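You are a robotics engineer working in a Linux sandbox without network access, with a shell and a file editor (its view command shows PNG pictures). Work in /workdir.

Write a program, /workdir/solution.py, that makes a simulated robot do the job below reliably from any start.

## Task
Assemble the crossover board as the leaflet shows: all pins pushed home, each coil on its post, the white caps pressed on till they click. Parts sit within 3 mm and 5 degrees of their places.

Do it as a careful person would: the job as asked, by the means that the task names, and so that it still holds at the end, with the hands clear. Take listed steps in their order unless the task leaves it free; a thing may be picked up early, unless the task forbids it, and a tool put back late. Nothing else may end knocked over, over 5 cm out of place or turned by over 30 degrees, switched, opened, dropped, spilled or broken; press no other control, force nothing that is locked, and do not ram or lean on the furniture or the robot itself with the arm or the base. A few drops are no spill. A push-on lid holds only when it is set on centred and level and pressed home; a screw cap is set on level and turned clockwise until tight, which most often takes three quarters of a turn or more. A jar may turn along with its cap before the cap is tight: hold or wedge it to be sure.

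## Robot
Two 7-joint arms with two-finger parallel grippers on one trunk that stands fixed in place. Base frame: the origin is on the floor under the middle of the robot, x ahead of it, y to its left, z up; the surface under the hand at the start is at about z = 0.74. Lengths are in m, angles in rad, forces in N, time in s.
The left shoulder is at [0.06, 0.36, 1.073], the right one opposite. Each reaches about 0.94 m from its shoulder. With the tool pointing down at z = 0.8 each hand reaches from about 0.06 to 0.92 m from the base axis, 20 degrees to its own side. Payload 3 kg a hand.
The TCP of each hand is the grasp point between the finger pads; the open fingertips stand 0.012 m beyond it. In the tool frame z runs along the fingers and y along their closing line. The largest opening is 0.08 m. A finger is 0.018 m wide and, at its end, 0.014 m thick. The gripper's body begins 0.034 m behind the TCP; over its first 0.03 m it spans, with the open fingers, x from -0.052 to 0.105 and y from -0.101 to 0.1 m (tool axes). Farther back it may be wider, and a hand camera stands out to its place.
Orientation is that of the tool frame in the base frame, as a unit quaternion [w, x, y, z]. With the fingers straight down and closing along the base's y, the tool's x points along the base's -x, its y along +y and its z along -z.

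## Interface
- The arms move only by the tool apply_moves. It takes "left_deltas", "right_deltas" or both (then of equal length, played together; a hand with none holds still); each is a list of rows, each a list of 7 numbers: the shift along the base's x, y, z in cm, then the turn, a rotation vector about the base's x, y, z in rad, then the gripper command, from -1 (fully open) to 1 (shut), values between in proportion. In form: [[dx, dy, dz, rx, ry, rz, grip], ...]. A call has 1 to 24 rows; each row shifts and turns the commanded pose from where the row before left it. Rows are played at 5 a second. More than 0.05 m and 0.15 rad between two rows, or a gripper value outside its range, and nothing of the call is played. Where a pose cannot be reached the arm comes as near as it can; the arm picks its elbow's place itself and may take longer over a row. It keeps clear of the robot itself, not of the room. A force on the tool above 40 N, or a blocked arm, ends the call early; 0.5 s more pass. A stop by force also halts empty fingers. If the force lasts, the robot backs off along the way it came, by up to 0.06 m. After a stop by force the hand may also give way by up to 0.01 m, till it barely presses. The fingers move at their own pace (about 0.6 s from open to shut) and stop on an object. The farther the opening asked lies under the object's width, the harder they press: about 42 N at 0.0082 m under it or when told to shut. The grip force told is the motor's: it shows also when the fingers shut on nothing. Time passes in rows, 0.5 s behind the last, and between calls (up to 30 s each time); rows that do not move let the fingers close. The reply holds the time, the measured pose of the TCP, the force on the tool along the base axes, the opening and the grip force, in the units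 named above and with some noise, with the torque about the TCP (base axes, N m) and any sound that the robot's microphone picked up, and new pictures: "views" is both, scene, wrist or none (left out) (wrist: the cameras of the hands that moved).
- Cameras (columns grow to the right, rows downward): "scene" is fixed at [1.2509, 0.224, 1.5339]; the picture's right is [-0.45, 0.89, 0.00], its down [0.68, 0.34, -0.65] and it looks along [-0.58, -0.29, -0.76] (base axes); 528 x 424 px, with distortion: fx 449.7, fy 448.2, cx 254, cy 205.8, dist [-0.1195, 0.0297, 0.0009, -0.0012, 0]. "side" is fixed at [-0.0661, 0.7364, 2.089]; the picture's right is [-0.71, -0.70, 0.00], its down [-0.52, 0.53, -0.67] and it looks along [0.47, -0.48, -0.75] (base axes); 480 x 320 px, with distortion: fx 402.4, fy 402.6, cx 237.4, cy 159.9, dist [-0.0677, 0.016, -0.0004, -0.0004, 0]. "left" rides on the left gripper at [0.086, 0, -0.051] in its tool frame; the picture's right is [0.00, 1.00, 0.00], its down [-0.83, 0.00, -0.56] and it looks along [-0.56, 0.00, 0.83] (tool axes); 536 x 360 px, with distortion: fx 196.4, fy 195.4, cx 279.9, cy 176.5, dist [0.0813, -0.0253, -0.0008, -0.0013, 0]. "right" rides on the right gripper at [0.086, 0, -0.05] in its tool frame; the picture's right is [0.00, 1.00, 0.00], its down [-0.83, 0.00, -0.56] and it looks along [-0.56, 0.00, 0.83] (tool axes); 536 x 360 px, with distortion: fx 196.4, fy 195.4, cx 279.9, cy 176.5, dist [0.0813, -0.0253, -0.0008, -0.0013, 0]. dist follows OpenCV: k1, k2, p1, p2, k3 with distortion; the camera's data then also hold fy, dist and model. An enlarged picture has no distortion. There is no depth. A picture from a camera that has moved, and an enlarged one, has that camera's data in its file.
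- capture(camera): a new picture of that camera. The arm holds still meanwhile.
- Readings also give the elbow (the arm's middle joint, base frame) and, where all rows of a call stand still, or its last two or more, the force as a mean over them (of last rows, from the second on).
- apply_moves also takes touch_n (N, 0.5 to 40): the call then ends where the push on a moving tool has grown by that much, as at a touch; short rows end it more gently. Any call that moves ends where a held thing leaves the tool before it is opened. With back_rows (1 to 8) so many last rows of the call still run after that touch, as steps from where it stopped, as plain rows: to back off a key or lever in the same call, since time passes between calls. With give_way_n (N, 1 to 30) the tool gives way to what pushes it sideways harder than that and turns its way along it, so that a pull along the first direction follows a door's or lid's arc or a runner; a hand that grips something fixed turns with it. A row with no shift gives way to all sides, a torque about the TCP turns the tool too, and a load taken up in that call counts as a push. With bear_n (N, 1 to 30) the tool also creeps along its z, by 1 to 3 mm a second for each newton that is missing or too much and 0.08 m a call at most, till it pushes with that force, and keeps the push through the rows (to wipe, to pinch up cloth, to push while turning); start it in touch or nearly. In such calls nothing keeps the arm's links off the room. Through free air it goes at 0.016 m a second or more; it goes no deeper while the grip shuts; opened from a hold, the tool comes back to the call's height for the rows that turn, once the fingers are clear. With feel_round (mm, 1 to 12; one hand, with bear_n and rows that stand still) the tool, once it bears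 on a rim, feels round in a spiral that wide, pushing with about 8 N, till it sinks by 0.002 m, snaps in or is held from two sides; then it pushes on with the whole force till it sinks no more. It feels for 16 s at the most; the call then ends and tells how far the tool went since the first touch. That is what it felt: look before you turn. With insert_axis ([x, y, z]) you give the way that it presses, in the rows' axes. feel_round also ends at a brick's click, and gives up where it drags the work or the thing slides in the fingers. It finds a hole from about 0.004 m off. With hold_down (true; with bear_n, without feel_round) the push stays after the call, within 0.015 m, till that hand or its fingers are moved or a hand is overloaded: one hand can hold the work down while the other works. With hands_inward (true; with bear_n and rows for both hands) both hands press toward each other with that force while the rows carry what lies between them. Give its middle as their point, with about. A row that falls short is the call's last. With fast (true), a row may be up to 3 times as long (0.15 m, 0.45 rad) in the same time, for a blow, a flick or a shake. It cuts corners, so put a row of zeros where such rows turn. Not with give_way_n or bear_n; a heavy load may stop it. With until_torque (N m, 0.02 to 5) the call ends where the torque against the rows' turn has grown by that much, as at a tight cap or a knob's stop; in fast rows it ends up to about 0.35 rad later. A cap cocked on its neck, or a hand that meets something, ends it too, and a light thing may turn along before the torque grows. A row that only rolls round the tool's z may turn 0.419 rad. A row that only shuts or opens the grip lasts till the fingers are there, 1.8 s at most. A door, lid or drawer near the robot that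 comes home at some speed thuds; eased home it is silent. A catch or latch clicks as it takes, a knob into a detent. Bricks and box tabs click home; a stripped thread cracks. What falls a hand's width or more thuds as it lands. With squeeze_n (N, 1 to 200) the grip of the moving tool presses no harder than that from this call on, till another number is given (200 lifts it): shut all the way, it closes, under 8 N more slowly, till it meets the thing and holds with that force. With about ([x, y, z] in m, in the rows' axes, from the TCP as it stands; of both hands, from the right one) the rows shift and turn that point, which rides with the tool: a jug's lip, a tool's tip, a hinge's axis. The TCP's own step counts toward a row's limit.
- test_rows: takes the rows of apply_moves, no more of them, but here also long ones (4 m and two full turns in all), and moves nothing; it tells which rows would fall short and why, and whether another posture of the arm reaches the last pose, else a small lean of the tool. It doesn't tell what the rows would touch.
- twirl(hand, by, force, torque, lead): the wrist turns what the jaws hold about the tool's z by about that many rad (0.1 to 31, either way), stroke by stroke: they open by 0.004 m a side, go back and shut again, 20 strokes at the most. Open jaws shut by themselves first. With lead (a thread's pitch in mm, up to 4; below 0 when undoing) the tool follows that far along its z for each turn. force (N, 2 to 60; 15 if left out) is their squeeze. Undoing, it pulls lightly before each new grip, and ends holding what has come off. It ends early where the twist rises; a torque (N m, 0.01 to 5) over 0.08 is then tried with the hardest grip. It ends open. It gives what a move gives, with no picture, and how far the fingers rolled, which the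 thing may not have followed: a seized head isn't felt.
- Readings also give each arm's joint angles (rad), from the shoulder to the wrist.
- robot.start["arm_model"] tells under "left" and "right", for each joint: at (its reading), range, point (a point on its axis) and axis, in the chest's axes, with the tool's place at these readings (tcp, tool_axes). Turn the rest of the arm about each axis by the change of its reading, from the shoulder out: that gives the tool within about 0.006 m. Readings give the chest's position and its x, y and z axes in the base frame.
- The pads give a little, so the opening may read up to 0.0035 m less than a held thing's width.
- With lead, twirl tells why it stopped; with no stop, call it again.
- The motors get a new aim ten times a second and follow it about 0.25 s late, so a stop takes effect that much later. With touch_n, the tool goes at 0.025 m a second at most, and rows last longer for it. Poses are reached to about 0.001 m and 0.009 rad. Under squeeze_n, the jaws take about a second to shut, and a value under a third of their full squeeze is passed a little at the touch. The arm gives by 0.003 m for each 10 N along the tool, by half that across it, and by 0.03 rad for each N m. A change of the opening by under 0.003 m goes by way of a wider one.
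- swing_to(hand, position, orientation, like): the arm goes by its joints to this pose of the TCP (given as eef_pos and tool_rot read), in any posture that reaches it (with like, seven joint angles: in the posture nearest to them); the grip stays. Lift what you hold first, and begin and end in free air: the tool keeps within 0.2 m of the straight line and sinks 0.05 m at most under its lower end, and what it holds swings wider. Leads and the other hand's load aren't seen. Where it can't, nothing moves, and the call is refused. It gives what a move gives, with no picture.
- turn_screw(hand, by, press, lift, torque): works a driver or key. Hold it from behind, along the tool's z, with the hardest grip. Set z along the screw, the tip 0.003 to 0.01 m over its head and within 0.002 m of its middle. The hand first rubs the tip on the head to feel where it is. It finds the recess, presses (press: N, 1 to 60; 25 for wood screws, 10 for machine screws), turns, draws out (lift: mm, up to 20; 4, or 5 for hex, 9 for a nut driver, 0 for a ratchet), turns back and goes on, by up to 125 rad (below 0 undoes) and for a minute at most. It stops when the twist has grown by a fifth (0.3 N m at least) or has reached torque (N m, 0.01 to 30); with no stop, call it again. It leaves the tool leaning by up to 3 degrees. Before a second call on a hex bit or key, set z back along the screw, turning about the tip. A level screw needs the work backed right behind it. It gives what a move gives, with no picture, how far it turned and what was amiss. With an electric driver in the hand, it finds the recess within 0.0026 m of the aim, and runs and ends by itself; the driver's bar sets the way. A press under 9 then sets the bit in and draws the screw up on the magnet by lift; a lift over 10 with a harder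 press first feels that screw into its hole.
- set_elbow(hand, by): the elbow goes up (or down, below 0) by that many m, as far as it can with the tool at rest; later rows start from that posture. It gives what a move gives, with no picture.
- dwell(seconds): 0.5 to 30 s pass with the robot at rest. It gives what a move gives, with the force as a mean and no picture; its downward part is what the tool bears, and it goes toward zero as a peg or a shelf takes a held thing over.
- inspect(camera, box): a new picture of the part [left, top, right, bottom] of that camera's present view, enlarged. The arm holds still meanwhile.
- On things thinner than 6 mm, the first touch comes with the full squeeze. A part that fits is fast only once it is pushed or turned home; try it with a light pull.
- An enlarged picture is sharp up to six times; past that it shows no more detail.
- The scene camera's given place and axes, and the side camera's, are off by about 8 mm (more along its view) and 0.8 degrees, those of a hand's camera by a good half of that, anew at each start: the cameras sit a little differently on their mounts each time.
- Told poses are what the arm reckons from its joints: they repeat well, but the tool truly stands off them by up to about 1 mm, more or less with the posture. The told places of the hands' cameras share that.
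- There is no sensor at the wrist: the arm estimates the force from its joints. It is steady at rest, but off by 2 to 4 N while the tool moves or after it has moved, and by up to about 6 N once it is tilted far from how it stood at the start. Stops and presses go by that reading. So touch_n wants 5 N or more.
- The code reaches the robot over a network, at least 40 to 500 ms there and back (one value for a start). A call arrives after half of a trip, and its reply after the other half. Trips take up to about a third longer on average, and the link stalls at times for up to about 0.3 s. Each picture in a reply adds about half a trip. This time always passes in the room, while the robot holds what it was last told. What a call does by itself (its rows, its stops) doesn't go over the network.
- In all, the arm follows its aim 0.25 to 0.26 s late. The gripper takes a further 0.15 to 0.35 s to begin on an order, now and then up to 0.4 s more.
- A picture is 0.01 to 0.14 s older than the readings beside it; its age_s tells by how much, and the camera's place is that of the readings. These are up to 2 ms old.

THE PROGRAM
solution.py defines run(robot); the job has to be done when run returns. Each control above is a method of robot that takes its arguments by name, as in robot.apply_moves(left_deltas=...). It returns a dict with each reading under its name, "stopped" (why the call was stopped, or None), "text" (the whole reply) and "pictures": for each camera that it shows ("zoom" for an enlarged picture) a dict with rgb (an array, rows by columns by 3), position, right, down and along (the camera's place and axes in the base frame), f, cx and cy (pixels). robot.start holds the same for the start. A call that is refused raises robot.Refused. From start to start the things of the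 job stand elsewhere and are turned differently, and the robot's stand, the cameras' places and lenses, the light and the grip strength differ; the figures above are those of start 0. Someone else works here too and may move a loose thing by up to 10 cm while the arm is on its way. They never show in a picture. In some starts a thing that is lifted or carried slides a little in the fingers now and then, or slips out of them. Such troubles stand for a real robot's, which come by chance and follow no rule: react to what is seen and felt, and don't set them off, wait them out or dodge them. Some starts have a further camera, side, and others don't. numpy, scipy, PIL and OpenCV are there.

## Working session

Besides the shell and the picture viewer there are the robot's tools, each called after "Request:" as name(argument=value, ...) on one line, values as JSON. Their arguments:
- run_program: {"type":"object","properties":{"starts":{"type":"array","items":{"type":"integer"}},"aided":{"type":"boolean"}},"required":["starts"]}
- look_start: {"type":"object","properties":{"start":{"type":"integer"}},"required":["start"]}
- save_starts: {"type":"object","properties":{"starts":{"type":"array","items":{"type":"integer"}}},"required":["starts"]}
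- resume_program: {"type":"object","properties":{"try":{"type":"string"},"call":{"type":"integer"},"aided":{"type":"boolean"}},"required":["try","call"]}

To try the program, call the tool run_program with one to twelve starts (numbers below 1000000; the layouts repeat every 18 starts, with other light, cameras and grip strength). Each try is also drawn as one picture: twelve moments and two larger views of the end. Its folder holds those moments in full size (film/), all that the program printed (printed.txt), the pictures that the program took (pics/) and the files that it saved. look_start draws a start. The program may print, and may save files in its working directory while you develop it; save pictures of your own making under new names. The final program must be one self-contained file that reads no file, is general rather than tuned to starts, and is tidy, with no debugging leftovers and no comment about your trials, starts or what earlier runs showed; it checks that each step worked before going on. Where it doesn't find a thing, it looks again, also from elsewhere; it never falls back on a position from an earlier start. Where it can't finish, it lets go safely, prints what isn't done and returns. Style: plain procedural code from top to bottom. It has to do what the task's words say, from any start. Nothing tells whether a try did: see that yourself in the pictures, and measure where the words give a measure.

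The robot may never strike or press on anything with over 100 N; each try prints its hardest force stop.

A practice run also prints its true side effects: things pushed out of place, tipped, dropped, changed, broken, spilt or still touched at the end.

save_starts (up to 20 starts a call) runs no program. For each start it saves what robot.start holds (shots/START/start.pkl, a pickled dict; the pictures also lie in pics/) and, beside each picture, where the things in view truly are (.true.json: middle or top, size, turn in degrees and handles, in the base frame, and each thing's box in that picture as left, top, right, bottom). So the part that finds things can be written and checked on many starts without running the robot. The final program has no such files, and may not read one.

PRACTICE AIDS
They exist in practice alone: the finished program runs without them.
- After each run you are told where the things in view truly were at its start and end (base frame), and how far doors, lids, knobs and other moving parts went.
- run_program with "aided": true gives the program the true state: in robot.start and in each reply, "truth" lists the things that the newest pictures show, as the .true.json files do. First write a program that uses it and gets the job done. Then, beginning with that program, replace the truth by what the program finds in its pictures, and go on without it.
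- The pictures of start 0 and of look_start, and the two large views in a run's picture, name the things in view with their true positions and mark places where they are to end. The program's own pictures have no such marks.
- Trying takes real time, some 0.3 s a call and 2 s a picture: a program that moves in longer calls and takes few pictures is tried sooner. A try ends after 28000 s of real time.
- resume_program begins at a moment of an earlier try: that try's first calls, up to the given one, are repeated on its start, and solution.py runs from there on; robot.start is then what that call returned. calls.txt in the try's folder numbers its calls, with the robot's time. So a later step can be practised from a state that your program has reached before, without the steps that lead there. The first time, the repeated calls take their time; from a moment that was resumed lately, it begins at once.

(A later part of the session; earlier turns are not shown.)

```bash
cd /workdir; cat new/c_see.py new/d_board.py
```

```text
# ---------------------------------------------------------------- pictures

def camera_pose(picture):
    """The told pose of the camera, set right by the measured error of its mount."""
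    return picture["told"] @ nudge(state[picture["hand"]]["mount"])


def project(picture, points, camera=None):
    camera = camera_pose(picture) if camera is None else camera
    seen = (np.asarray(points) - camera[:3, 3]) @ camera[:3, :3]
    return seen[..., :2] / np.maximum(seen[..., 2:], 1e-3) * picture["f"] + picture["centre"]


def cast(picture, pixels, z):
    """Where the rays through the pixels meet the height z."""
    camera = camera_pose(picture)
    flat = (np.asarray(pixels, float) - picture["centre"]) / picture["f"]
    rays = np.concatenate([flat, np.ones_like(flat[..., :1])], -1) @ camera[:3, :3].T
    return camera[:3, 3] + rays * (z - camera[2, 3]) / np.minimum(rays[..., 2:], -1e-3)


def pixel_size(picture, point):
    camera = camera_pose(picture)
    return max((point - camera[:3, 3]) @ camera[:3, 2], 0.01) / picture["f"]


def sample(image, pixels):
    flat = np.resize(pixels.astype(np.float32), (pixels.size // 2048 + 1, 1024, 2))
    values = cv2.remap(image, flat, None, cv2.INTER_LINEAR, borderMode=cv2.BORDER_REPLICATE)
    return values.reshape(-1, *image.shape[2:])[:pixels.size // 2].reshape(*pixels.shape[:-1], *image.shape[2:])


def plan_view(picture, image, centre, half, cell):
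    """The image laid flat on the level plane through centre; also the place of each of its cells."""
    hx, hy = np.round(np.broadcast_to(half, 2) / cell)
    x, y = np.meshgrid(np.arange(-hx, hx + 1) * cell, np.arange(-hy, hy + 1) * cell, indexing="ij")
    places = np.asarray(centre) + np.stack([x, y, np.zeros_like(x)], -1)
    return sample(image, project(picture, places)), places


def look(hand, points):
    """An enlarged picture from the hand camera that takes in the points."""
    lens = state[hand]["lens"]
    size = np.array(lens["rgb"].shape[1::-1])
    camera = tool(hand) @ frame(CAMERA_AT, CAMERA_AXES) @ nudge(state[hand]["mount"])
    flat = np.clip(project({"f": 1.0, "centre": 0.0}, points, camera), -1.4, 1.4)
    r2 = (flat ** 2).sum(1, keepdims=True)
    pixels = flat * (1 + lens["dist"][0] * r2 + lens["dist"][1] * r2 ** 2) * lens["f"] + [lens["cx"], lens["cy"]]
    half = size / 2 * np.clip((np.ptp(pixels, axis=0) / size).max(), 1 / 6, 0.98)
    centre = np.clip((pixels.min(0) + pixels.max(0)) / 2, half, size - half)
    box = [int(round(edge)) for edge in (*(centre - half), *(centre + half))]
    zoom = note(state["robot"].inspect(camera=hand, box=box))["pictures"]["zoom"]
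    axes = Rotation.from_matrix(np.array([zoom["right"], zoom["down"], zoom["along"]]).T).as_matrix()
    return {"hand": hand, "rgb": np.asarray(zoom["rgb"], np.float32), "told": frame(zoom["position"], axes),
            "f": zoom["f"], "centre": np.array([zoom["cx"], zoom["cy"]])}


def look_from(hand, axes, distance, target, half, up=0.0):
    """Bring the camera to that distance from the target and take a picture of the box round it."""
    travel(hand, viewpoint(hand, axes, distance, target), within=0.01)
    return look(hand, around(target, half, up))


def balance_colours(picture):
    """Learn the camera's colour cast from the table, the commonest colour in a wide picture."""
    pixels = picture["rgb"].reshape(-1, 3) + 1
    tint = np.log(pixels[:, [0, 2]] / pixels[:, 1:2])
    counts, reds, blues = np.histogram2d(*tint.T, bins=30, range=[(-0.6, 0.0), (0.0, 0.6)])
    i, j = np.unravel_index(cv2.blur(counts, (3, 3)).argmax(), counts.shape)
    table = np.abs(tint - [reds[i] + 0.01, blues[j] + 0.01]).max(1) < 0.05
    state[picture["hand"]]["gain"] = (TABLE_RGB / np.median(pixels[table], axis=0)).astype(np.float32)


def fill(picture, solids):
    """1 where the picture shows one of the solids, each given as points."""
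    mask = np.zeros(picture["rgb"].shape[:2], np.uint8)
    for points in solids:
        cv2.fillConvexPoly(mask, cv2.convexHull(np.rint(project(picture, points).clip(-9999, 9999)).astype(np.int32)), 1)
    return mask


def colour_mask(picture, kind):
    """1 where the picture has the colour of this kind of thing."""
    arm = state[picture["hand"]]
    if "hsv" not in picture:
        balanced = cv2.GaussianBlur(picture["rgb"], (0, 0), 0.8) * arm["gain"]
        picture["hsv"] = cv2.split(cv2.cvtColor(balanced, cv2.COLOR_RGB2HSV))
    if kind not in picture:
        hue, saturation, value = picture["hsv"]
        mask = np.any([((hue - first) % 360 <= last - first) & (saturation >= palest) & (saturation <= richest)
                       & (value > darkest) for first, last, palest, richest, darkest in COLOUR[kind]], axis=0)
        if COLOUR[kind] == GREEN:             # the board is green too, but a little bluer
            board = mask & (fill(picture, [apply(arm["board"], around([0, 0, 0], np.add(BOARD, 0.003)))]) > 0)
            mask[board] = hue[board] < np.median(hue[board]) - 3.5 if board.any() else False
        picture[kind] = mask.astype(np.uint8)
    return picture[kind]


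def tones(picture):
    """The picture as two tints and a weakened brightness, so that shadows count for little."""
    if "tones" not in picture:
        logs = np.log(cv2.GaussianBlur(picture["rgb"], (0, 0), 0.8) + 15)
        picture["tones"] = logs @ np.float32([[0.71, 0.41, 0.15], [0.0, -0.82, 0.15], [-0.71, 0.41, 0.15]])
    return picture["tones"]


# ---------------------------------------------------------------- fitting a part's shape to pictures

# The ways in which a fit may shift and turn a pose, one a row; a whole row costs as much as a pixel's miss.
ANYHOW = np.diag([0.05, 0.05, 0.05, 1.0, 1.0, 1.0])
LEVEL, STANDING, SLIDING = ANYHOW[[0, 1, 2, 5]], ANYHOW[[0, 1, 5]], ANYHOW[[0, 1]]
ALL_WAYS = np.array([[np.cos(a), np.sin(a)] for a in np.linspace(0, 2 * np.pi, 32, endpoint=False)])


def moved(kind, pose, step):
    """The pose shifted by step[:3] and turned about the part's middle by step[3:], along the base's axes."""
    centre = middle(kind, pose)
    return frame(centre) @ nudge(step) @ frame(-centre) @ pose


def adjust(kind, pose, freedom, misses):
    """The pose nearby that makes misses(pose), in pixels, smallest; and the misses that remain."""
    fit = least_squares(lambda x: np.r_[misses(moved(kind, pose, x @ freedom)), x], np.zeros(len(freedom)),
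                        loss="soft_l1", x_scale="jac", max_nfev=20, ftol=1e-4)
    return moved(kind, pose, fit.x @ freedom), fit.fun[:-len(freedom)]


def blobs(picture, kind, known=()):
    """The patches of the kind's colour that lie wholly in the picture and aren't the known things (kinds and poses).

    Each is given by its outermost pixels in ALL_WAYS, with a third column that tells where a known thing may hide more.
    """
    pixel = pixel_size(picture, cast(picture, np.array(picture["rgb"].shape[1::-1]) / 2, TABLE))
    mask, hiding = colour_mask(picture, kind), np.zeros(picture["rgb"].shape[:2], np.uint8)
    for other, pose in known:
        shape = cv2.dilate(fill(picture, [apply(pose, corners(other))]), disc(0.0015 / pixel))
        mask, hiding = mask > (shape & colour_mask(picture, other)), hiding | shape
    hiding, tidying = cv2.dilate(hiding, disc(0.001 / pixel + 1)), [(cv2.MORPH_CLOSE, 0.003), (cv2.MORPH_OPEN, 0.0012)]
    for operation, radius in tidying[::-1] if COLOUR[kind] in (WHITE, GREEN) else tidying:
        mask = cv2.morphologyEx(mask.astype(np.uint8), operation, disc(max(radius / pixel, 1)))
    found = []
    for outline in cv2.findContours(mask, cv2.RETR_EXTERNAL, cv2.CHAIN_APPROX_SIMPLE)[0]:
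        x, y = outline[(outline[:, 0] @ ALL_WAYS.T).argmax(0), 0].T
        if cv2.contourArea(outline) > 30 and 0 < x.min() < x.max() < mask.shape[1] - 1 and 0 < y.min() < y.max() < len(mask) - 1:
            found.append(np.c_[x, y, hiding[y, x]])
    return found


def blob_middle(blob):
    return (blob.min(0) + blob.max(0))[:2] / 2


def fit_blobs(kind, pose, views, freedom):
    """Fit the part's silhouette to a blob in each (picture, blob); returns the pose and the mean miss in m."""
    body, cameras = corners(kind), [camera_pose(picture) for picture, _ in views]
    edges = np.vstack([blob for _, blob in views])
    extents = (edges[:, :2] * np.tile(ALL_WAYS, (len(views), 1))).sum(1) + 0.5

    def misses(trial):
        beyond = np.concatenate([(project(picture, apply(trial, body), camera) @ ALL_WAYS.T).max(0)
                                 for (picture, _), camera in zip(views, cameras)]) - extents
        return np.where((edges[:, 2] > 0) & (beyond > 0), 0.05 * beyond, beyond)
    pose, left = adjust(kind, pose, freedom, misses)
    return pose, np.abs(left).mean() * pixel_size(views[0][0], pose[:3, 3])


def rim(picture, kind, pose, count=90):
    """Points of the part along its silhouette, with their pixels and outward normals."""
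    body = corners(kind)
    flat = project(picture, apply(pose, body))
    order = cv2.convexHull(flat.astype(np.float32), returnPoints=False)[:, 0]
    order = np.r_[order, order[0]]
    sides = np.diff(flat[order], axis=0)
    ends = np.r_[0, np.cumsum(np.linalg.norm(sides, axis=1))]
    at = (np.arange(count) + 0.5) / count * ends[-1]
    points = np.c_[tuple(np.interp(at, ends, body[order, k]) for k in range(3))]
    along = sides[np.searchsorted(ends, at) - 1]
    return points, project(picture, apply(pose, points)), along[:, ::-1] * [1, -1] / np.linalg.norm(along, axis=1, keepdims=True)


def edge_strength(picture, kind, pixels, normals, reach):
    """How much each place within reach pixels along the normals looks like the edge of such a part."""
    line = pixels[..., None, :] + np.arange(-reach - 3, reach + 4)[:, None] * normals[:, None]
    shade, own = sample(tones(picture), line), sample(colour_mask(picture, kind).astype(np.float32), line)
    step = np.linalg.norm(shade[..., 4:-2, :] - shade[..., 2:-4, :], axis=-1)
    return step / (step + 0.15) * (0.25 + 0.75 * own[..., :-6]) * (1 - 0.6 * own[..., 6:])


def best_shift(kind, pose, pictures, spacing, *spans):
    """The pose, shifted so that its silhouette lies best on edges; each span is a way and how far along it to try."""
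    shifts = np.zeros((1, 3))
    for way, first, last in spans:
        shifts = (shifts[:, None] + np.outer(np.linspace(first, last, int((last - first) / spacing) + 2), way)).reshape(-1, 3)
    scores = 0
    for picture in pictures:
        points, _, normals = rim(picture, kind, pose, 60)
        reach = max(int(0.4 * spacing / pixel_size(picture, pose[:3, 3])), 1)
        pixels = project(picture, apply(pose, points) + shifts[:, None])
        scores += edge_strength(picture, kind, pixels, normals, reach).max(2).mean(1)
    return frame(shifts[scores.argmax()]) @ pose


def fit_standing(kind, pose, picture, radius):
    """Fit a part that has kept its height and tilt and is within radius of the pose."""
    pose = best_shift(kind, pose, [picture], radius / 8, *[(way, -radius, radius) for way in np.eye(3)[:2]])
    return fit_edges(kind, pose, [picture], SLIDING if is_round(kind) and tilt(pose) < 0.1 else STANDING)


def fit_edges(kind, pose, pictures, freedom, reach=0.002):
    """Draw the part's silhouette onto the edges in the pictures; returns the pose and the share of it on edges."""
    start = pose
    for shrink in (1, 0.5, 0.25):
        marks = []
        for picture in pictures:
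            span = max(int(reach * shrink / pixel_size(picture, pose[:3, 3])), 3)
            points, pixels, normals = rim(picture, kind, pose)
            offsets = np.arange(-span, span + 1)
            strength = edge_strength(picture, kind, pixels, normals, span)
            peak = offsets[(strength * np.exp(-0.3 * (offsets / span) ** 2)).argmax(1)]
            weights = strength ** 3 * (np.abs(offsets - peak[:, None]) <= 1) + 1e-9
            targets = (pixels * normals).sum(1) + weights @ offsets / weights.sum(1)
            good = strength.max(1) > 0.12
            marks.append((picture, camera_pose(picture), points[good], normals[good], targets[good]))
        pose, misses = adjust(kind, start, freedom, lambda trial: np.concatenate(
            [(project(picture, apply(trial, points), camera) * normals).sum(1) - targets
             for picture, camera, points, normals, targets in marks]))
    slack = max(1.2, 0.0005 / pixel_size(pictures[0], pose[:3, 3]))
    return pose, (np.abs(misses) < slack).sum() / (len(pixels) * len(pictures))


# ---------------------------------------------------------------- the board and the cameras' mounts

def hole_scores(picture, centre, half, cell):
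    """How much each place near centre looks like a dark hole in a light pad, on the green or in glare."""
    n = int(round(0.0040 / cell))
    r = np.hypot(*np.meshgrid(np.arange(-n, n + 1), np.arange(-n, n + 1))) * cell
    blur = max(0.0003, 0.8 * pixel_size(picture, centre)) / cell
    flat, places = plan_view(picture, picture["rgb"][..., 0], centre, np.asarray(half) + n * cell, cell)
    scores = []
    for ground in (-0.6, 0.6):
        pad = cv2.GaussianBlur(np.select([r < 0.0018, r < 0.0034], [-1.0, 1.0], ground).astype(np.float32), (0, 0), blur)
        clear = cv2.matchTemplate(flat, pad, cv2.TM_CCOEFF) > 3 * np.abs(pad - pad.mean()).sum()
        scores.append(cv2.matchTemplate(flat, pad, cv2.TM_CCOEFF_NORMED) * clear)
    return np.maximum(*scores), places[n:-n, n:-n]


def find_hole(picture, near, radius):
    """The pixel of the hole within radius of near, or None."""
    cell = 0.0002
    scores, places = hole_scores(picture, near, radius, cell)
    i, j = np.unravel_index(scores.argmax(), scores.shape)
    if scores[i, j] < 0.55 or not (0 < i < scores.shape[0] - 1 and 0 < j < scores.shape[1] - 1):
        return None
    peak = [(a - c) / (2 * (a + c - 2 * b) - 1e-9) for a, b, c in (scores[i - 1:i + 2, j], scores[i, j - 1:j + 2])]
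    return project(picture, places[i, j] + cell * np.array([*peak, 0.0]))


def match_holes(picture, centre, half):
    """Find the board's pattern among the holes near centre; returns which holes are seen and their pixels."""
    scores, places = hole_scores(picture, centre, half, 0.0006)
    peaks = (scores == cv2.dilate(scores, np.ones((9, 9)))) & (scores > 0.5)
    spots = places[peaks][np.argsort(-scores[peaks])[:60]]
    seen, pattern = spots @ [1, 1j, 0], HOLES @ [1, 1j, 0]
    best = np.zeros(len(HOLES), bool), None
    for a, b in [(0, 5), (1, 4), (7, 11), (6, 10), (0, 8), (3, 14), (2, 11)]:
        stretch = (seen[None] - seen[:, None]) / (pattern[b] - pattern[a])
        for i, j in np.argwhere((np.abs(np.abs(stretch) - 1) < 0.08) & (np.abs(np.angle(stretch)) < 0.8)):
            gaps = np.abs(seen[i] + stretch[i, j] * (pattern - pattern[a])[:, None] - seen)
            if (gaps.min(1) < 0.0025).sum() > best[0].sum():
                best = gaps.min(1) < 0.0025, gaps.argmin(1)
    return (HOLES[best[0]], project(picture, spots[best[1][best[0]]])) if best[0].sum() >= 10 else None



def find_board(hand):
    """The board's rough pose."""
    for x, y, yaw in [(0.73, 0.0, 0.0), (0.70, 0.0, -0.6), (0.62, 0.12, 0.0), (0.62, -0.12, 0.0), (0.78, 0.1, -0.3)]:
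        centre = np.array([x, y * SIDE[hand], TABLE + BOARD_RISE])
        picture = look_from(hand, hand_axes(yaw * SIDE[hand]), 0.27, centre, (0.10, 0.17))
        match = match_holes(picture, centre, (0.15, 0.22))
        if match:
            holes, seen = match[0], cast(picture, match[1], centre[2])
            axes = turn("z", np.angle(np.vdot((holes - holes.mean(0)) @ [1, 1j, 0], seen @ [1, 1j, 0])))
            return frame(seen.mean(0) - axes @ holes.mean(0), axes)
    raise Failed("the board was not found")


def solve_mount(hand, board, views):
    """Solve for the camera's mount and the board's pose from views of (picture, holes, pixels)."""
    def misses(x):
        pose = frame(x[6:9], turn("z", x[9]))
        return np.concatenate([(project(picture, apply(pose, holes), picture["told"] @ nudge(x)) - pixels).ravel()
                               for picture, holes, pixels in views])
    guess = np.r_[state[hand]["mount"], board[:3, 3], heading(board)]
    fit = least_squares(misses, guess, loss="soft_l1", f_scale=0.5, x_scale=0.001)
    state[hand]["mount"] = fit.x[:6]
    debug("mount", hand, [len(v[1]) for v in views], np.round(fit.x * 1000, 2), np.median(np.abs(fit.fun)).round(2))
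    return frame(fit.x[6:9], turn("z", fit.x[9])), np.median(np.abs(fit.fun))


def calibrate(hand, board):
    """Look at the holes from several sides, to learn how the camera sits and where this arm finds the board."""
    centre, views = apply(board, HOLES.mean(0)), []
    for yaw, lean, roll in [(-30, -12, 0), (0, 15, 15), (0, 0, -20), (45, -12, 0), (90, -12, 0), (90, 12, -10),
                            (60, -20, 10), (20, -20, 0), (-45, 0, 10), (0, -5, 0)]:
        axes = hand_axes(*np.radians([-yaw * SIDE[hand], lean, -roll * SIDE[hand]]))
        picture = look_from(hand, board[:3, :3] @ axes, 0.20, centre, (0.04, 0.125))
        match = match_holes(picture, centre, (0.09, 0.15))
        views += [(picture, *match)] if match else []
        if len(views) == 6:
            break
    if len(views) < 4:
        raise Failed(f"the {hand} camera did not see enough of the board's holes")
    board, miss = solve_mount(hand, board, views)
    for k, (picture, holes, pixels) in enumerate(views):
        finer = [find_hole(picture, hole, 0.002) for hole in apply(board, holes)]
        views[k] = picture, holes, np.array([old if new is None else new for old, new in zip(pixels, finer)])
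    state[hand]["board"], miss = solve_mount(hand, board, views)
    if miss > 1.0:
        raise Failed(f"the {hand} camera's views of the board do not agree")
```

```bash
cd /workdir; cat new/e_find.py new/f_plan.py
```

```text
# ---------------------------------------------------------------- finding the loose parts

def needed(kind):
    return sum(STEPS[step][0] == kind for step in STEPS if step not in state["done"])


def forget(*things):
    state["loose"] = [other for other in state["loose"] if not any(other is thing for thing in things)]


def on_block(point):
    return "block" in state and within(state["block"], np.array(SIZE["kitting block"][:2]) / 2, point)


def block_top(hand):
    return table(hand) + SIZE["kitting block"][2]


def in_groove(point):
    across = apply(np.linalg.inv(state["block"]), point)[1] if on_block(point) else np.inf
    return np.abs(across - np.array(GROOVES)).min() < 0.004


def stood(position, yaw):
    """An upright pose with that yaw or its opposite, whichever is nearer to the way the board's slots run."""
    return frame(position, turn("z", yaw % np.pi))


def spot_block(picture):
    hand, kind = picture["hand"], "kitting block"
    for blob in sorted(blobs(picture, kind), key=lambda blob: cv2.contourArea(blob[:, :2].copy()))[-1:]:
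        place = cast(picture, blob_middle(blob), table(hand))
        fits = [fit_blobs(kind, stood(place, yaw), [(picture, blob)], STANDING) for yaw in (0.0, 0.8, 1.6, 2.4)]
        pose, miss = min(fits, key=lambda fit: fit[1])
        debug("block", np.round(pose[:2, 3], 4), np.degrees(heading(pose)).round(1), round(miss * 1000, 1))
        pose, share = fit_edges(kind, pose, [picture], STANDING, 0.006)
        debug("blockfit", np.round(pose[:2, 3], 4), np.degrees(heading(pose)).round(1), round(share, 2))
        if miss < 0.008 and share > 0.6:
            state["block"] = stood(pose[:3, 3], heading(pose))


def spot_leaflet(picture, centre, half):
    """Note where the leaflet's foot is and how far it reaches to this hand's side."""
    hand = picture["hand"]
    white, places = plan_view(picture, colour_mask(picture, "cap"), centre, half, CELL)
    white[places[..., 0] < state[hand]["board"][0, 3] + HOLDER[0] + 0.005] = 0
    for operation, radius in ((cv2.MORPH_OPEN, 0.002), (cv2.MORPH_CLOSE, 0.008), (cv2.MORPH_OPEN, 0.014)):
        white = cv2.morphologyEx(white, operation, disc(radius / CELL))
    if white.any():
        x, y, _ = places[white > 0].T
        state[hand]["leaflet"] = x.min(), SIDE[hand] * (SIDE[hand] * y[x < x.min() + 0.03]).max()
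        debug("leaflet", hand, np.round(state[hand]["leaflet"], 3))


def could_be(picture, kind, blob):
    """Whether the blob is about as large as the part could look."""
    size = np.array(cv2.minAreaRect(blob[:, :2].copy())[1]) * pixel_size(picture, cast(picture, blob_middle(blob), TABLE + 0.02))
    return size.min() > 0.4 * min(SIZE[kind]) and 0.45 * max(SIZE[kind]) < size.max() < max(SIZE[kind]) + 0.07


def known_things(hand, things):
    """The kind and pose of all that is fixed, and of those of the things that are known for sure."""
    known = fixed_things(hand) + [(thing["kind"], thing["pose"]) for thing in things if thing["sure"]]
    return known + [("silver disc", pose @ frame(0.033 * UP)) for kind, pose in known if kind == "blue capacitor"]


def covered(picture, blob, known):
    """Whether the blob's middle lies on one of the known things."""
    column, row = blob_middle(blob).astype(int)
    return fill(picture, [apply(pose, corners(kind)) for kind, pose in known])[row, column] > 0


def enclosed(point, known):
    """Whether the point is well inside one of the known things, a post aside."""
    return any((np.abs((point - middle(kind, pose)) @ pose[:3, :3]) < 0.4 * np.array(SIZE[kind])).all()
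               for kind, pose in known if kind != "post")


def sight(picture, kind, guess, radius):
    """Look for an upright part round the guess; returns the thing, with how sure that is."""
    top = raised(guess, SIZE[kind][2] - SLICE)
    pose, share = max(fit_standing(kind, guess, picture, radius), fit_standing(kind + " top", top, picture, radius),
                      key=lambda fit: fit[1])
    pose, place = at_height(pose, guess[2, 3]), pose[:3, 3]
    steady = in_groove(place) if kind in PITCH else not within(state[picture["hand"]]["board"], HOLDER, place)
    sure = share if steady and share > (0.65 if kind in PITCH else 0.85) else 0.0
    return {"kind": kind, "pose": pose if sure else guess, "sure": sure, "share": share}


def standing_at(picture, kind, blob):
    """The pose of an upright part that would be seen at the blob, standing on whatever is there."""
    levels, rise = table(picture["hand"]) + 0.002 * np.arange(25, -1, -1), 0.6 * SIZE[kind][2]
    places = cast(picture, blob_middle(blob), levels[:, None] + rise) - rise * UP
    landed = heights(picture["hand"], 0.0)[tuple(cells(places).T)] > levels - 0.001
    return stood(places[landed.argmax()], heading(state["block"]) if "block" in state else np.pi / 2)


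def take_stock(picture, centre, half):
    """Renew what is known of the loose things round centre; returns those that are in the picture."""
    hand = picture["hand"]
    foot, end = state[hand].get("leaflet", (np.inf, 0.0))
    before = [thing for thing in state["loose"] if within(frame(centre), half, thing["pose"][:3, 3])]
    forget(*before)
    things = [sight(picture, thing["kind"], thing["pose"], 0.004) for thing in before
              if thing["sure"] and tilt(thing["pose"]) < 0.01]
    things = [thing for thing in things if thing["sure"] > 0.8]
    known = known_things(hand, things + state["loose"])
    sights = [(sight(picture, kind, standing_at(picture, kind, blob), 0.01), blob)
              for kind in filter(needed, SIZE) for blob in blobs(picture, kind, known) if could_be(picture, kind, blob)]
    for thing, blob in sorted(sights, key=lambda pair: (-pair[0]["sure"], -pair[0]["share"])):
        kind, place, known = thing["kind"], thing["pose"][:3, 3], known_things(hand, things)
        if covered(picture, blob, known) or enclosed(middle(kind, thing["pose"]), known):
            thing["sure"] = 0.0
        found = sum(other["kind"] == kind and other["sure"] > 0 for other in state["loose"] + things)
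        missing = found < needed(kind) and all("gain" in state[side] for side in SIDE)
        on_leaflet = place[0] > foot and SIDE[hand] * (end - place[1]) > -0.03
        if (thing["sure"] or missing) and within(frame(centre), half, place) and not on_leaflet:
            things.append(thing)
    state["loose"] += things
    debug_things(picture, things)
    return things


def survey(hand):
    """Look down on this hand's side of the table."""
    centre, half = np.array([0.73, 0.23 if hand == "left" else -0.27, table(hand)]), (0.24, 0.19)
    make_way(hand)
    state[hand]["opening"] = 0.004
    picture = look_from(hand, hand_axes(-SIDE[hand] * np.pi / 2, -0.42), 0.33, centre, half)
    if "gain" not in state[hand]:
        balance_colours(picture)
        spot_leaflet(picture, centre, half)
    spot_block(picture)
    return take_stock(picture, centre, half)


def scout(hand, place):
    """Look down on the table round the place."""
    centre = np.array([place[0], place[1], table(hand)])
    make_way(hand)
    state[hand]["opening"] = 0.004
    picture = look_from(hand, hand_axes(bearing(hand, centre), -0.3), 0.27, centre, 0.13)
    spot_block(picture)
    return take_stock(picture, centre, 0.13)


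def mark_contrast(picture, kind, pose):
    """How plainly the picture shows the part's underside (its pins, or a cap's hollow) where the pose has it."""
    view = camera_pose(picture)[:3, 3] - pose[:3, 3]
    facing = -view @ pose[:3, 2] / np.linalg.norm(view)
    if facing < (0.25 if kind == "cap" else -0.3):
        return None
    if kind == "cap":
        marks, aside = apply(pose, [[0.0, 0.0, 0.0]]), 0.0075
    else:
        marks, aside = apply(pose, np.vstack([pins(kind) * [1, 1, share] for share in (0.55, 0.7, 0.85)])), 0.0022
    across = np.cross(view, pose[:3, 2])
    across *= aside / np.linalg.norm(across)
    shade = sample(tones(picture), project(picture, marks[:, None] + np.outer([-1, 0, 1], across)))
    return np.linalg.norm(shade[:, [0, 2]] - shade[:, 1:2], axis=2).min(1).mean()


def right_way_round(kind, pose, pictures):
    """Of the poses with the same silhouette, the one that has the part's underside where it is seen."""
    flipped = pose @ frame(SIZE[kind][2] * UP, turn("x", np.pi))
    ends = sorted([pose, flipped], key=tilt)
    if kind in COILS:
        return ends[0]
    rolls = np.radians(np.arange(0, 180, 4)) if is_round(kind) and kind in PITCH else [0.0]
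    trials = [end @ frame(np.zeros(3), turn("z", roll)) for end in ends for roll in rolls]
    seen = [[c for c in (mark_contrast(picture, kind, trial) for picture in pictures) if c is not None] for trial in trials]
    unseen = 0.28 if tilt(ends[0]) < 0.1 and in_groove(ends[0][:3, 3]) else 0.14
    scores = [np.median(contrasts) if contrasts else unseen for contrasts in seen]
    debug("ends", kind, np.round([max(scores[:len(rolls)]), max(scores[len(rolls):])], 3), np.round([tilt(e) for e in ends], 2))
    return trials[int(np.argmax(scores))]


def fit_anyhow(kind, centre, pictures, views):
    """Fit the part on each of its faces and at a slant, from its blobs on; returns the best pose and its share."""
    fits = []
    for tip in [np.eye(3), turn("x", np.pi / 2), turn("y", np.pi / 2)][:2 if is_round(kind) else 3]:
        guesses = [frame(centre, turn("z", yaw) @ tip) @ frame(-SIZE[kind][2] / 2 * UP) for yaw in (0.0, 0.8, 1.6, 2.4)]
        for freedom, bonus in ((LEVEL, 0.08), (ANYHOW, 0.0)):
            pose, _ = min((fit_blobs(kind, guess, views, freedom) for guess in guesses), key=lambda fit: fit[1])
            pose = best_shift(kind, pose, pictures, 0.0012, *[(way, -0.005, 0.005) for way in np.eye(3)])
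            fits.append((*fit_edges(kind, pose, pictures, freedom), bonus))
    return max(fits, key=lambda fit: fit[1] + fit[2])[:2]


def examine(hand, thing, swings):
    """Look at the thing closely from three sides to learn how it lies; returns whether it is that kind of part."""
    kind, centre = thing["kind"], middle(thing["kind"], thing["pose"])
    known, pictures, views = known_things(hand, [other for other in state["loose"] if other is not thing]), [], []
    for swing in swings:
        axes = hand_axes(bearing(hand, centre) - SIDE[hand] * swing, 0.1)
        picture = look_from(hand, axes, 0.14, centre - 0.02 * UP, max(SIZE[kind]) / 2 + 0.02, 0.04)
        pictures.append(picture)
        near = [blob for blob in blobs(picture, kind, known) if could_be(picture, kind, blob)]
        if near:
            views.append((picture, min(near, key=lambda blob: apart(blob_middle(blob), project(picture, centre)))))
    if len(views) < 2:
        return False
    pose, share = fit_anyhow(kind, centre, pictures, views)
    if share < 0.75 and len(views) == 3:      # glare or a neighbour may have spoilt one of the blobs
        fits = [fit_anyhow(kind, centre, pictures, views[:k] + views[k + 1:]) for k in range(3)]
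        pose, share = max([(pose, share)] + fits, key=lambda fit: fit[1])
    pose = right_way_round(kind, pose, pictures)
    if tilt(pose) < 0.1:
        yaw = heading(state["block"]) if is_round(kind) and on_block(centre) else heading(pose)
        pose = stood(middle(kind, pose) - SIZE[kind][2] / 2 * UP, yaw)
    ground = heights(hand, 0.0, thing)[tuple(cells(middle(kind, pose)))]
    if abs(ground - lowest(kind, pose)) < 0.0025:
        pose = raised(pose, ground - lowest(kind, pose))
    debug_examined(pictures, kind, pose, share)
    if share < 0.55 or enclosed(middle(kind, pose), fixed_things(hand)):
        return False
    thing.update(pose=pose, sure=share)
    return True


def find(kind, last_seen):
    """A loose part of this kind; given last_seen, the one that went missing there rather than another that is known."""
    own = "right" if kind in PITCH else "left"
    searches = [(own, None), (own, (0.72, 0.0)), (OTHER[own], None), (own, (0.58, 0.0)), (OTHER[own], (0.72, 0.0))]
    searches += [(hand, (x, y * SIDE[hand])) for hand in (own, OTHER[own]) for x in (0.62, 0.84) for y in (0.2, 0.42)]
    others = []
    if last_seen is not None:
        searches.insert(0, (own if last_seen[1] * SIDE[own] > -0.06 else OTHER[own], last_seen))
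        others = [thing["pose"][:3, 3] for thing in state["loose"] if thing["kind"] == kind and thing["sure"]]
    for count, (hand, place) in enumerate(searches):
        things = [thing for thing in (survey(hand) if place is None else scout(hand, place))
                  if thing["kind"] == kind and all(apart(thing["pose"][:3, 3], other) > 0.01 for other in others)]
        origin = SHOULDER[hand] if last_seen is None else last_seen
        for thing in sorted(things, key=lambda thing: (last_seen is None and not thing["sure"],
                                                       apart(thing["pose"][:3, 3], origin) - 0.1 * thing["share"])):
            swings = np.array([0.3, -0.9, 1.5]) + 0.3 * (count % 3)
            if (thing["sure"] and last_seen is None) or examine(hand, thing, swings):
                forget(*[other for other in state["loose"] if not other["sure"] and COLOUR[other["kind"]] == COLOUR[kind]])
                return thing
            if not thing["sure"]:
                forget(thing)
    raise Failed(f"no {kind} was found")


# ---------------------------------------------------------------- choosing a grip and a goal

LEANS, RISES = np.radians(np.arange(-54, 46, 3)), (0.0, 0.003, 0.006, 0.010, 0.015, 0.021)
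ALL_ROUND = np.radians(np.arange(0, 360, 15))
PAD = np.array([[x, 0.0, z] for x in np.arange(-8, 9, 2) for z in np.arange(-5, 12, 2)]) / 1000
ROOMY, TIGHT, RELEASE = 0.010, 0.004, 0.008  # by how much the fingers stand wider than the part
HANDY = np.array([0.59, -0.03])               # in front of the board, where both hands reach with ease


def level_angle(pose):
    """The angle about the part's own z at which its side points neither up nor down."""
    return np.arctan2(-pose[2, 0], pose[2, 1])


def span(kind, axis):
    """The part's width between fingers that close along that axis of it, on its pins if they don't fit between them."""
    return SIZE[kind][axis] + PIN * (axis == 2 and PITCH.get(kind, 1.0) < 0.02)


def grips(kind, pose, axis):
    """The tool poses that close the fingers along that axis of the part, with a cost for each."""
    face = np.array(SIZE[kind]) / 2
    centre = middle(kind, pose) - (span(kind, axis) / 2 - face[axis]) * pose[:3, 2]
    closings = np.outer([1, -1], np.eye(3)[axis])
    if is_round(kind):
        face[:2] = 0.7 * face[0] if axis == 2 else 0.003
        closings = closings if axis == 2 else turn("z", level_angle(pose) + ALL_ROUND[:, None])[..., 0]
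    sideways = 0.003 * (np.arange(-2, 3) if is_round(kind) and abs(pose[2, 2]) > 0.99 else np.arange(-5, 6))
    lean, along, up = (values.ravel() for values in np.meshgrid(LEANS, sideways, RISES))
    tips = lowest(kind, pose) - centre[2] + 0.0025 + 0.012 * np.cos(lean) + 0.009 * np.abs(np.sin(lean))
    local = np.tile(np.eye(4), (len(lean), 1, 1))
    local[:, :3, :3], local[:, 0, 3], local[:, 2, 3] = turn("y", -lean[:, None]) @ DOWN, along, tips + up
    poses, costs = [np.zeros((0, 4, 4))], [np.zeros(0)]
    for x, y, z in closings @ pose[:3, :3].T:
        if abs(z) < 0.4:
            poses.append(frame(centre, turn("z", np.arctan2(-x, y)) @ turn("x", np.arcsin(z))) @ local)
            costs.append(1.5 * np.abs(lean) + 40 * np.abs(along) + 80 * up + 5 * abs(z) + (axis == 2))
    poses, costs = np.concatenate(poses), np.concatenate(costs)
    inside = np.linalg.inv(frame(centre, pose[:3, :3])) @ poses
    face[axis] = face[axis] if is_round(kind) and axis < 2 else 1.0
    hold = (np.abs(PAD @ inside[:, :3, :3].transpose(0, 2, 1) + inside[:, None, :3, 3]) <= face).all(2).sum(1)
    poses, costs = poses[hold >= 7], (costs + 15 / np.maximum(hold, 1))[hold >= 7]
    deepest = ((apply(pose, solid(kind)) - poses[:, None, :3, 3]) * poses[:, None, :3, 2]).sum(2).min(1)
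    return poses[deepest > -0.031], costs[deepest > -0.031]


def feasible(hand, poses):
    """Whether the arm can take these poses without standing far out to its side or meeting the other arm."""
    twists, outboard = twist(hand, poses), SIDE[hand] * (wrist(poses) - SHOULDER[hand])[..., 1]
    return (reaches(hand, poses) & (twists > -1.8) & (twists < 3.3) & (wrist_bend(hand, poses) > -0.45)
            & (outboard < 0.12) & (SIDE[hand] * poses[..., 1, 3] > -0.2) & (np.abs(poses[..., 2, 1]) < 0.4))


def alike(poses, pose):
    return np.abs(poses[:, :3, :3] - pose[:3, :3]).max((1, 2)) < 0.08


def spun(pose, angles):
    """The pose turned about the vertical through its origin by each of the angles."""
    return np.array([frame(pose[:3, 3], turn("z", angle) @ pose[:3, :3]) for angle in angles])


def resting(kind, axes, spot):
    """The pose with these axes that rests on the spot."""
    pose = frame(spot, axes) @ frame(-SIZE[kind][2] / 2 * UP)
    return raised(pose, spot[2] - apply(pose, solid(kind))[:, 2].min())


def seat_goals(hand, thing, step):
    """Each goal is a choice of poses for the part, and by how much it may still be tipped when let go."""
    return [(spun(seat(hand, step), [0.0] if thing["kind"] in PITCH else ALL_ROUND), 0.0)]


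def free_spots(hand, thing, spots, level):
    """The best few of the spots where the part has room on that level."""
    at = cells(spots)
    ground = heights(hand, max(SIZE[thing["kind"]]) / 2 + 0.008, thing)
    free = spots[(ground[at[:, 0], at[:, 1]] < level + 0.002) & (apart(spots.T, thing["pose"][:3, 3]) > 0.02)]
    return [np.r_[spot[:2], level] for spot in sorted(free, key=lambda spot: apart(spot, HANDY))[:14]]


def table_spots(hand, thing):
    spots = np.array([[x, y, 0.0] for x in np.arange(0.57, 0.80, 0.03) for y in np.arange(-0.43, 0.43, 0.05)])
    return free_spots(hand, thing, spots, table(hand))


def standing_goals(hand, thing, step):
    """Places where the part can stand: the block's grooves for one with pins, else the table."""
    if thing["kind"] not in PITCH:
        return [(spun(frame(spot), ALL_ROUND), 0.35) for spot in table_spots(hand, thing)]
    if "block" not in state:
        return []
    spots = apply(state["block"], [[x, y, 0.0] for x in (-0.04, 0.0, 0.04) for y in GROOVES])
    return [(spun(frame(spot, state["block"][:3, :3]), [0.0] if tilt(thing["pose"]) < 0.1 else [0.0, np.pi]), 0.2)
            for spot in free_spots(hand, thing, spots, block_top(hand))]


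def lying_goals(hand, thing, step):
    """Places where the part can lie so that a hand has room to take it nearly from its top, and so stand it up."""
    kind, pose, goals = thing["kind"], thing["pose"], []
    taker, level = "right" if kind in PITCH else hand, level_angle(pose) if is_round(kind) else 0.0
    ground, points = heights(taker, 0.008, thing), hand_points(SIZE[kind][0] + ROOMY)
    for spot in table_spots(hand, thing) if tilt(pose) > 0.5 else []:
        takes = spun(frame(spot + 0.017 * UP, hand_axes(0.0, -0.85)), ALL_ROUND)
        good = feasible(taker, takes) & (headroom(ground, takes, points) > 0)
        poses = [resting(kind, turn("z", yaw) @ turn("y", np.pi / 2) @ turn("z", roll - level), spot)
                 for yaw in ALL_ROUND[good & np.roll(good, 1) & np.roll(good, -1)] for roll in (np.pi / 2, -np.pi / 2)]
        goals += [(np.array(poses), 0.2 if kind == "cap" else 0.5)] if poses else []
    return goals


def open_goals(hand, thing, step):
    """Places on the open table, for the part as it lies."""
    return [(np.array([resting(thing["kind"], turn("z", yaw) @ thing["pose"][:3, :3], spot) for yaw in ALL_ROUND]), 0.5)
            for spot in table_spots(hand, thing)]


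def picks_for(hand, thing, axis, leeway):
    """The grips along that axis which this hand has the reach and the room for, with their costs."""
    points = hand_points(span(thing["kind"], axis) + leeway)
    picks, costs = grips(thing["kind"], thing["pose"], axis)
    good = feasible(hand, picks)
    good[good] = headroom(heights(hand, (leeway - TIGHT) / 3, thing), picks[good], points) > 0.15 * leeway
    picks, costs = picks[good], costs[good]
    repeats = sum(alike(picks, tried) for tried in state["tried"] if apart(tried[:3, 3], thing["pose"][:3, 3]) < 0.03)
    cramped = headroom(heights(hand, 0.7 * leeway, thing), picks, points) < 0
    return picks, costs + 0.2 * cramped + 0.4 * repeats ** 2 + 0.08 * (twist(hand, picks) - 0.6) ** 2


def choose(hand, thing, goals, axis, leeway):
    """The cheapest grip that takes the thing to the first goal it can, as a list of (cost, hand, grip, goal)."""
    kind, part = thing["kind"], thing["pose"]
    picks, costs = picks_for(hand, thing, axis, leeway)
    ground, points = heights(hand, 0.002, thing), hand_points(span(kind, axis) + RELEASE)
    holds, tests = np.linalg.inv(picks) @ part, 0
    for poses, slack in goals if len(picks) else []:
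        tips = np.array([0.0] if slack == 0 or tilt(part) < 0.1 else [0.0, slack / 2, slack, -slack / 2, -slack])
        tipped = np.repeat(holds[:, None], len(tips), 1)
        tipped[..., :3, :3] = turn("y", tips[:, None]) @ tipped[..., :3, :3]
        downward = np.einsum("ptk,gk->ptg", tipped[..., 2, :3], -poses[:, 2, :3])
        which, tip, goal = np.nonzero(downward > np.cos(0.96 if slack else 0.5))
        ends = poses[goal] @ np.linalg.inv(tipped)[which, tip]
        lean = np.arccos(np.clip(-ends[:, 2, 2], -1, 1))
        total = costs[which] + 1.5 * lean + 2 * np.abs(tips[tip]) + 0.08 * (twist(hand, ends) - 0.6) ** 2
        order = np.flatnonzero(feasible(hand, ends))
        order = order[np.argsort(total[order])][:3000]
        order = order[headroom(ground, ends[order], points) > 0.0015]
        while len(order) and tests < 12:
            pick, end, hold = picks[which[order[0]]], ends[order[0]], holds[which[order[0]]]
            if can_follow(hand, route(hand, tool(hand), pick) + [pick] + route(hand, pick, end) + [end]):
                lift = lowest(kind, poses[0]) - lowest(kind, end @ hold)
                return [(total[order[0]], hand, np.linalg.inv(hold), raised(end @ hold, lift))]
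            order, tests = order[~(alike(picks[which[order]], pick) & alike(ends[order], end))], tests + 1
            if tests % 3 == 0:
                break
    return []


def plan(step, thing):
    """How to bring the thing home, or nearer to that: hand, grip, leeway, goal and whether that is home; else None."""
    kind, nearer = thing["kind"], "right" if thing["pose"][1, 3] < 0 else "left"
    for aims, leeway in (seat_goals, ROOMY), (standing_goals, ROOMY), (lying_goals, ROOMY), (open_goals, ROOMY), (open_goals, TIGHT):
        choices = []
        for hand in (nearer, OTHER[nearer]):
            for axis in (1, 2) if is_round(kind) else (1, 0, 2):
                if all(cost > 2.0 for cost, *_ in choices):
                    choices += choose(hand, thing, aims(hand, thing, step), axis, leeway)
        if choices:
            _, hand, grip, goal = min(choices, key=lambda choice: choice[0])
            debug_plan(hand, thing, grip, goal, choices, aims, leeway)
            state["tried"].append(thing["pose"] @ grip)
            return hand, grip, leeway, goal, aims is seat_goals
    return None


def plan_drag(thing):
    """How shut fingertips can drag the thing by its top toward more room; returns the hand, its pose and the shift."""
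    centre, body = middle(thing["kind"], thing["pose"]), apply(thing["pose"], corners(thing["kind"]))
    top, points, choices = np.r_[centre[:2], body[:, 2].max() + 0.012], hand_points(0.0), []
    for hand in SIDE:
        ground, walls = heights(hand, 0.0, thing), heights(hand, 0.002, thing)
        crowding = cv2.blur(ground, (31, 31))
        for way in turn("z", ALL_ROUND[:, None])[..., 0]:
            path = np.array([frame(length * way) for length in (0.0, 0.008, 0.016, 0.024)])
            for ahead in (0.0, 0.006, 0.012) if headroom(ground, path[1:], 0.7 * body + 0.3 * centre).min() > 0 else ():
                tips = spun(frame(top + ahead * way, DOWN), ALL_ROUND)
                good = feasible(hand, tips) & np.all([headroom(walls, stop @ tips, points) > 0.001 for stop in path], 0)
                cost = crowding[tuple(cells(top + 0.024 * way))] + 0.1 * ahead
                choices += [(cost + 0.0005 * (twist(hand, tip) - 0.6) ** 2, hand, tip, 0.024 * way) for tip in tips[good]]
    if not choices:
        raise Failed(f"there is no way to get at the {thing['kind']} where it is")
    debug("drag", [np.round(x, 3) if k != 1 else x for k, x in enumerate(min(choices, key=lambda choice: choice[0]))][1::2], len(choices))
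    return min(choices, key=lambda choice: choice[0])[1:]
```

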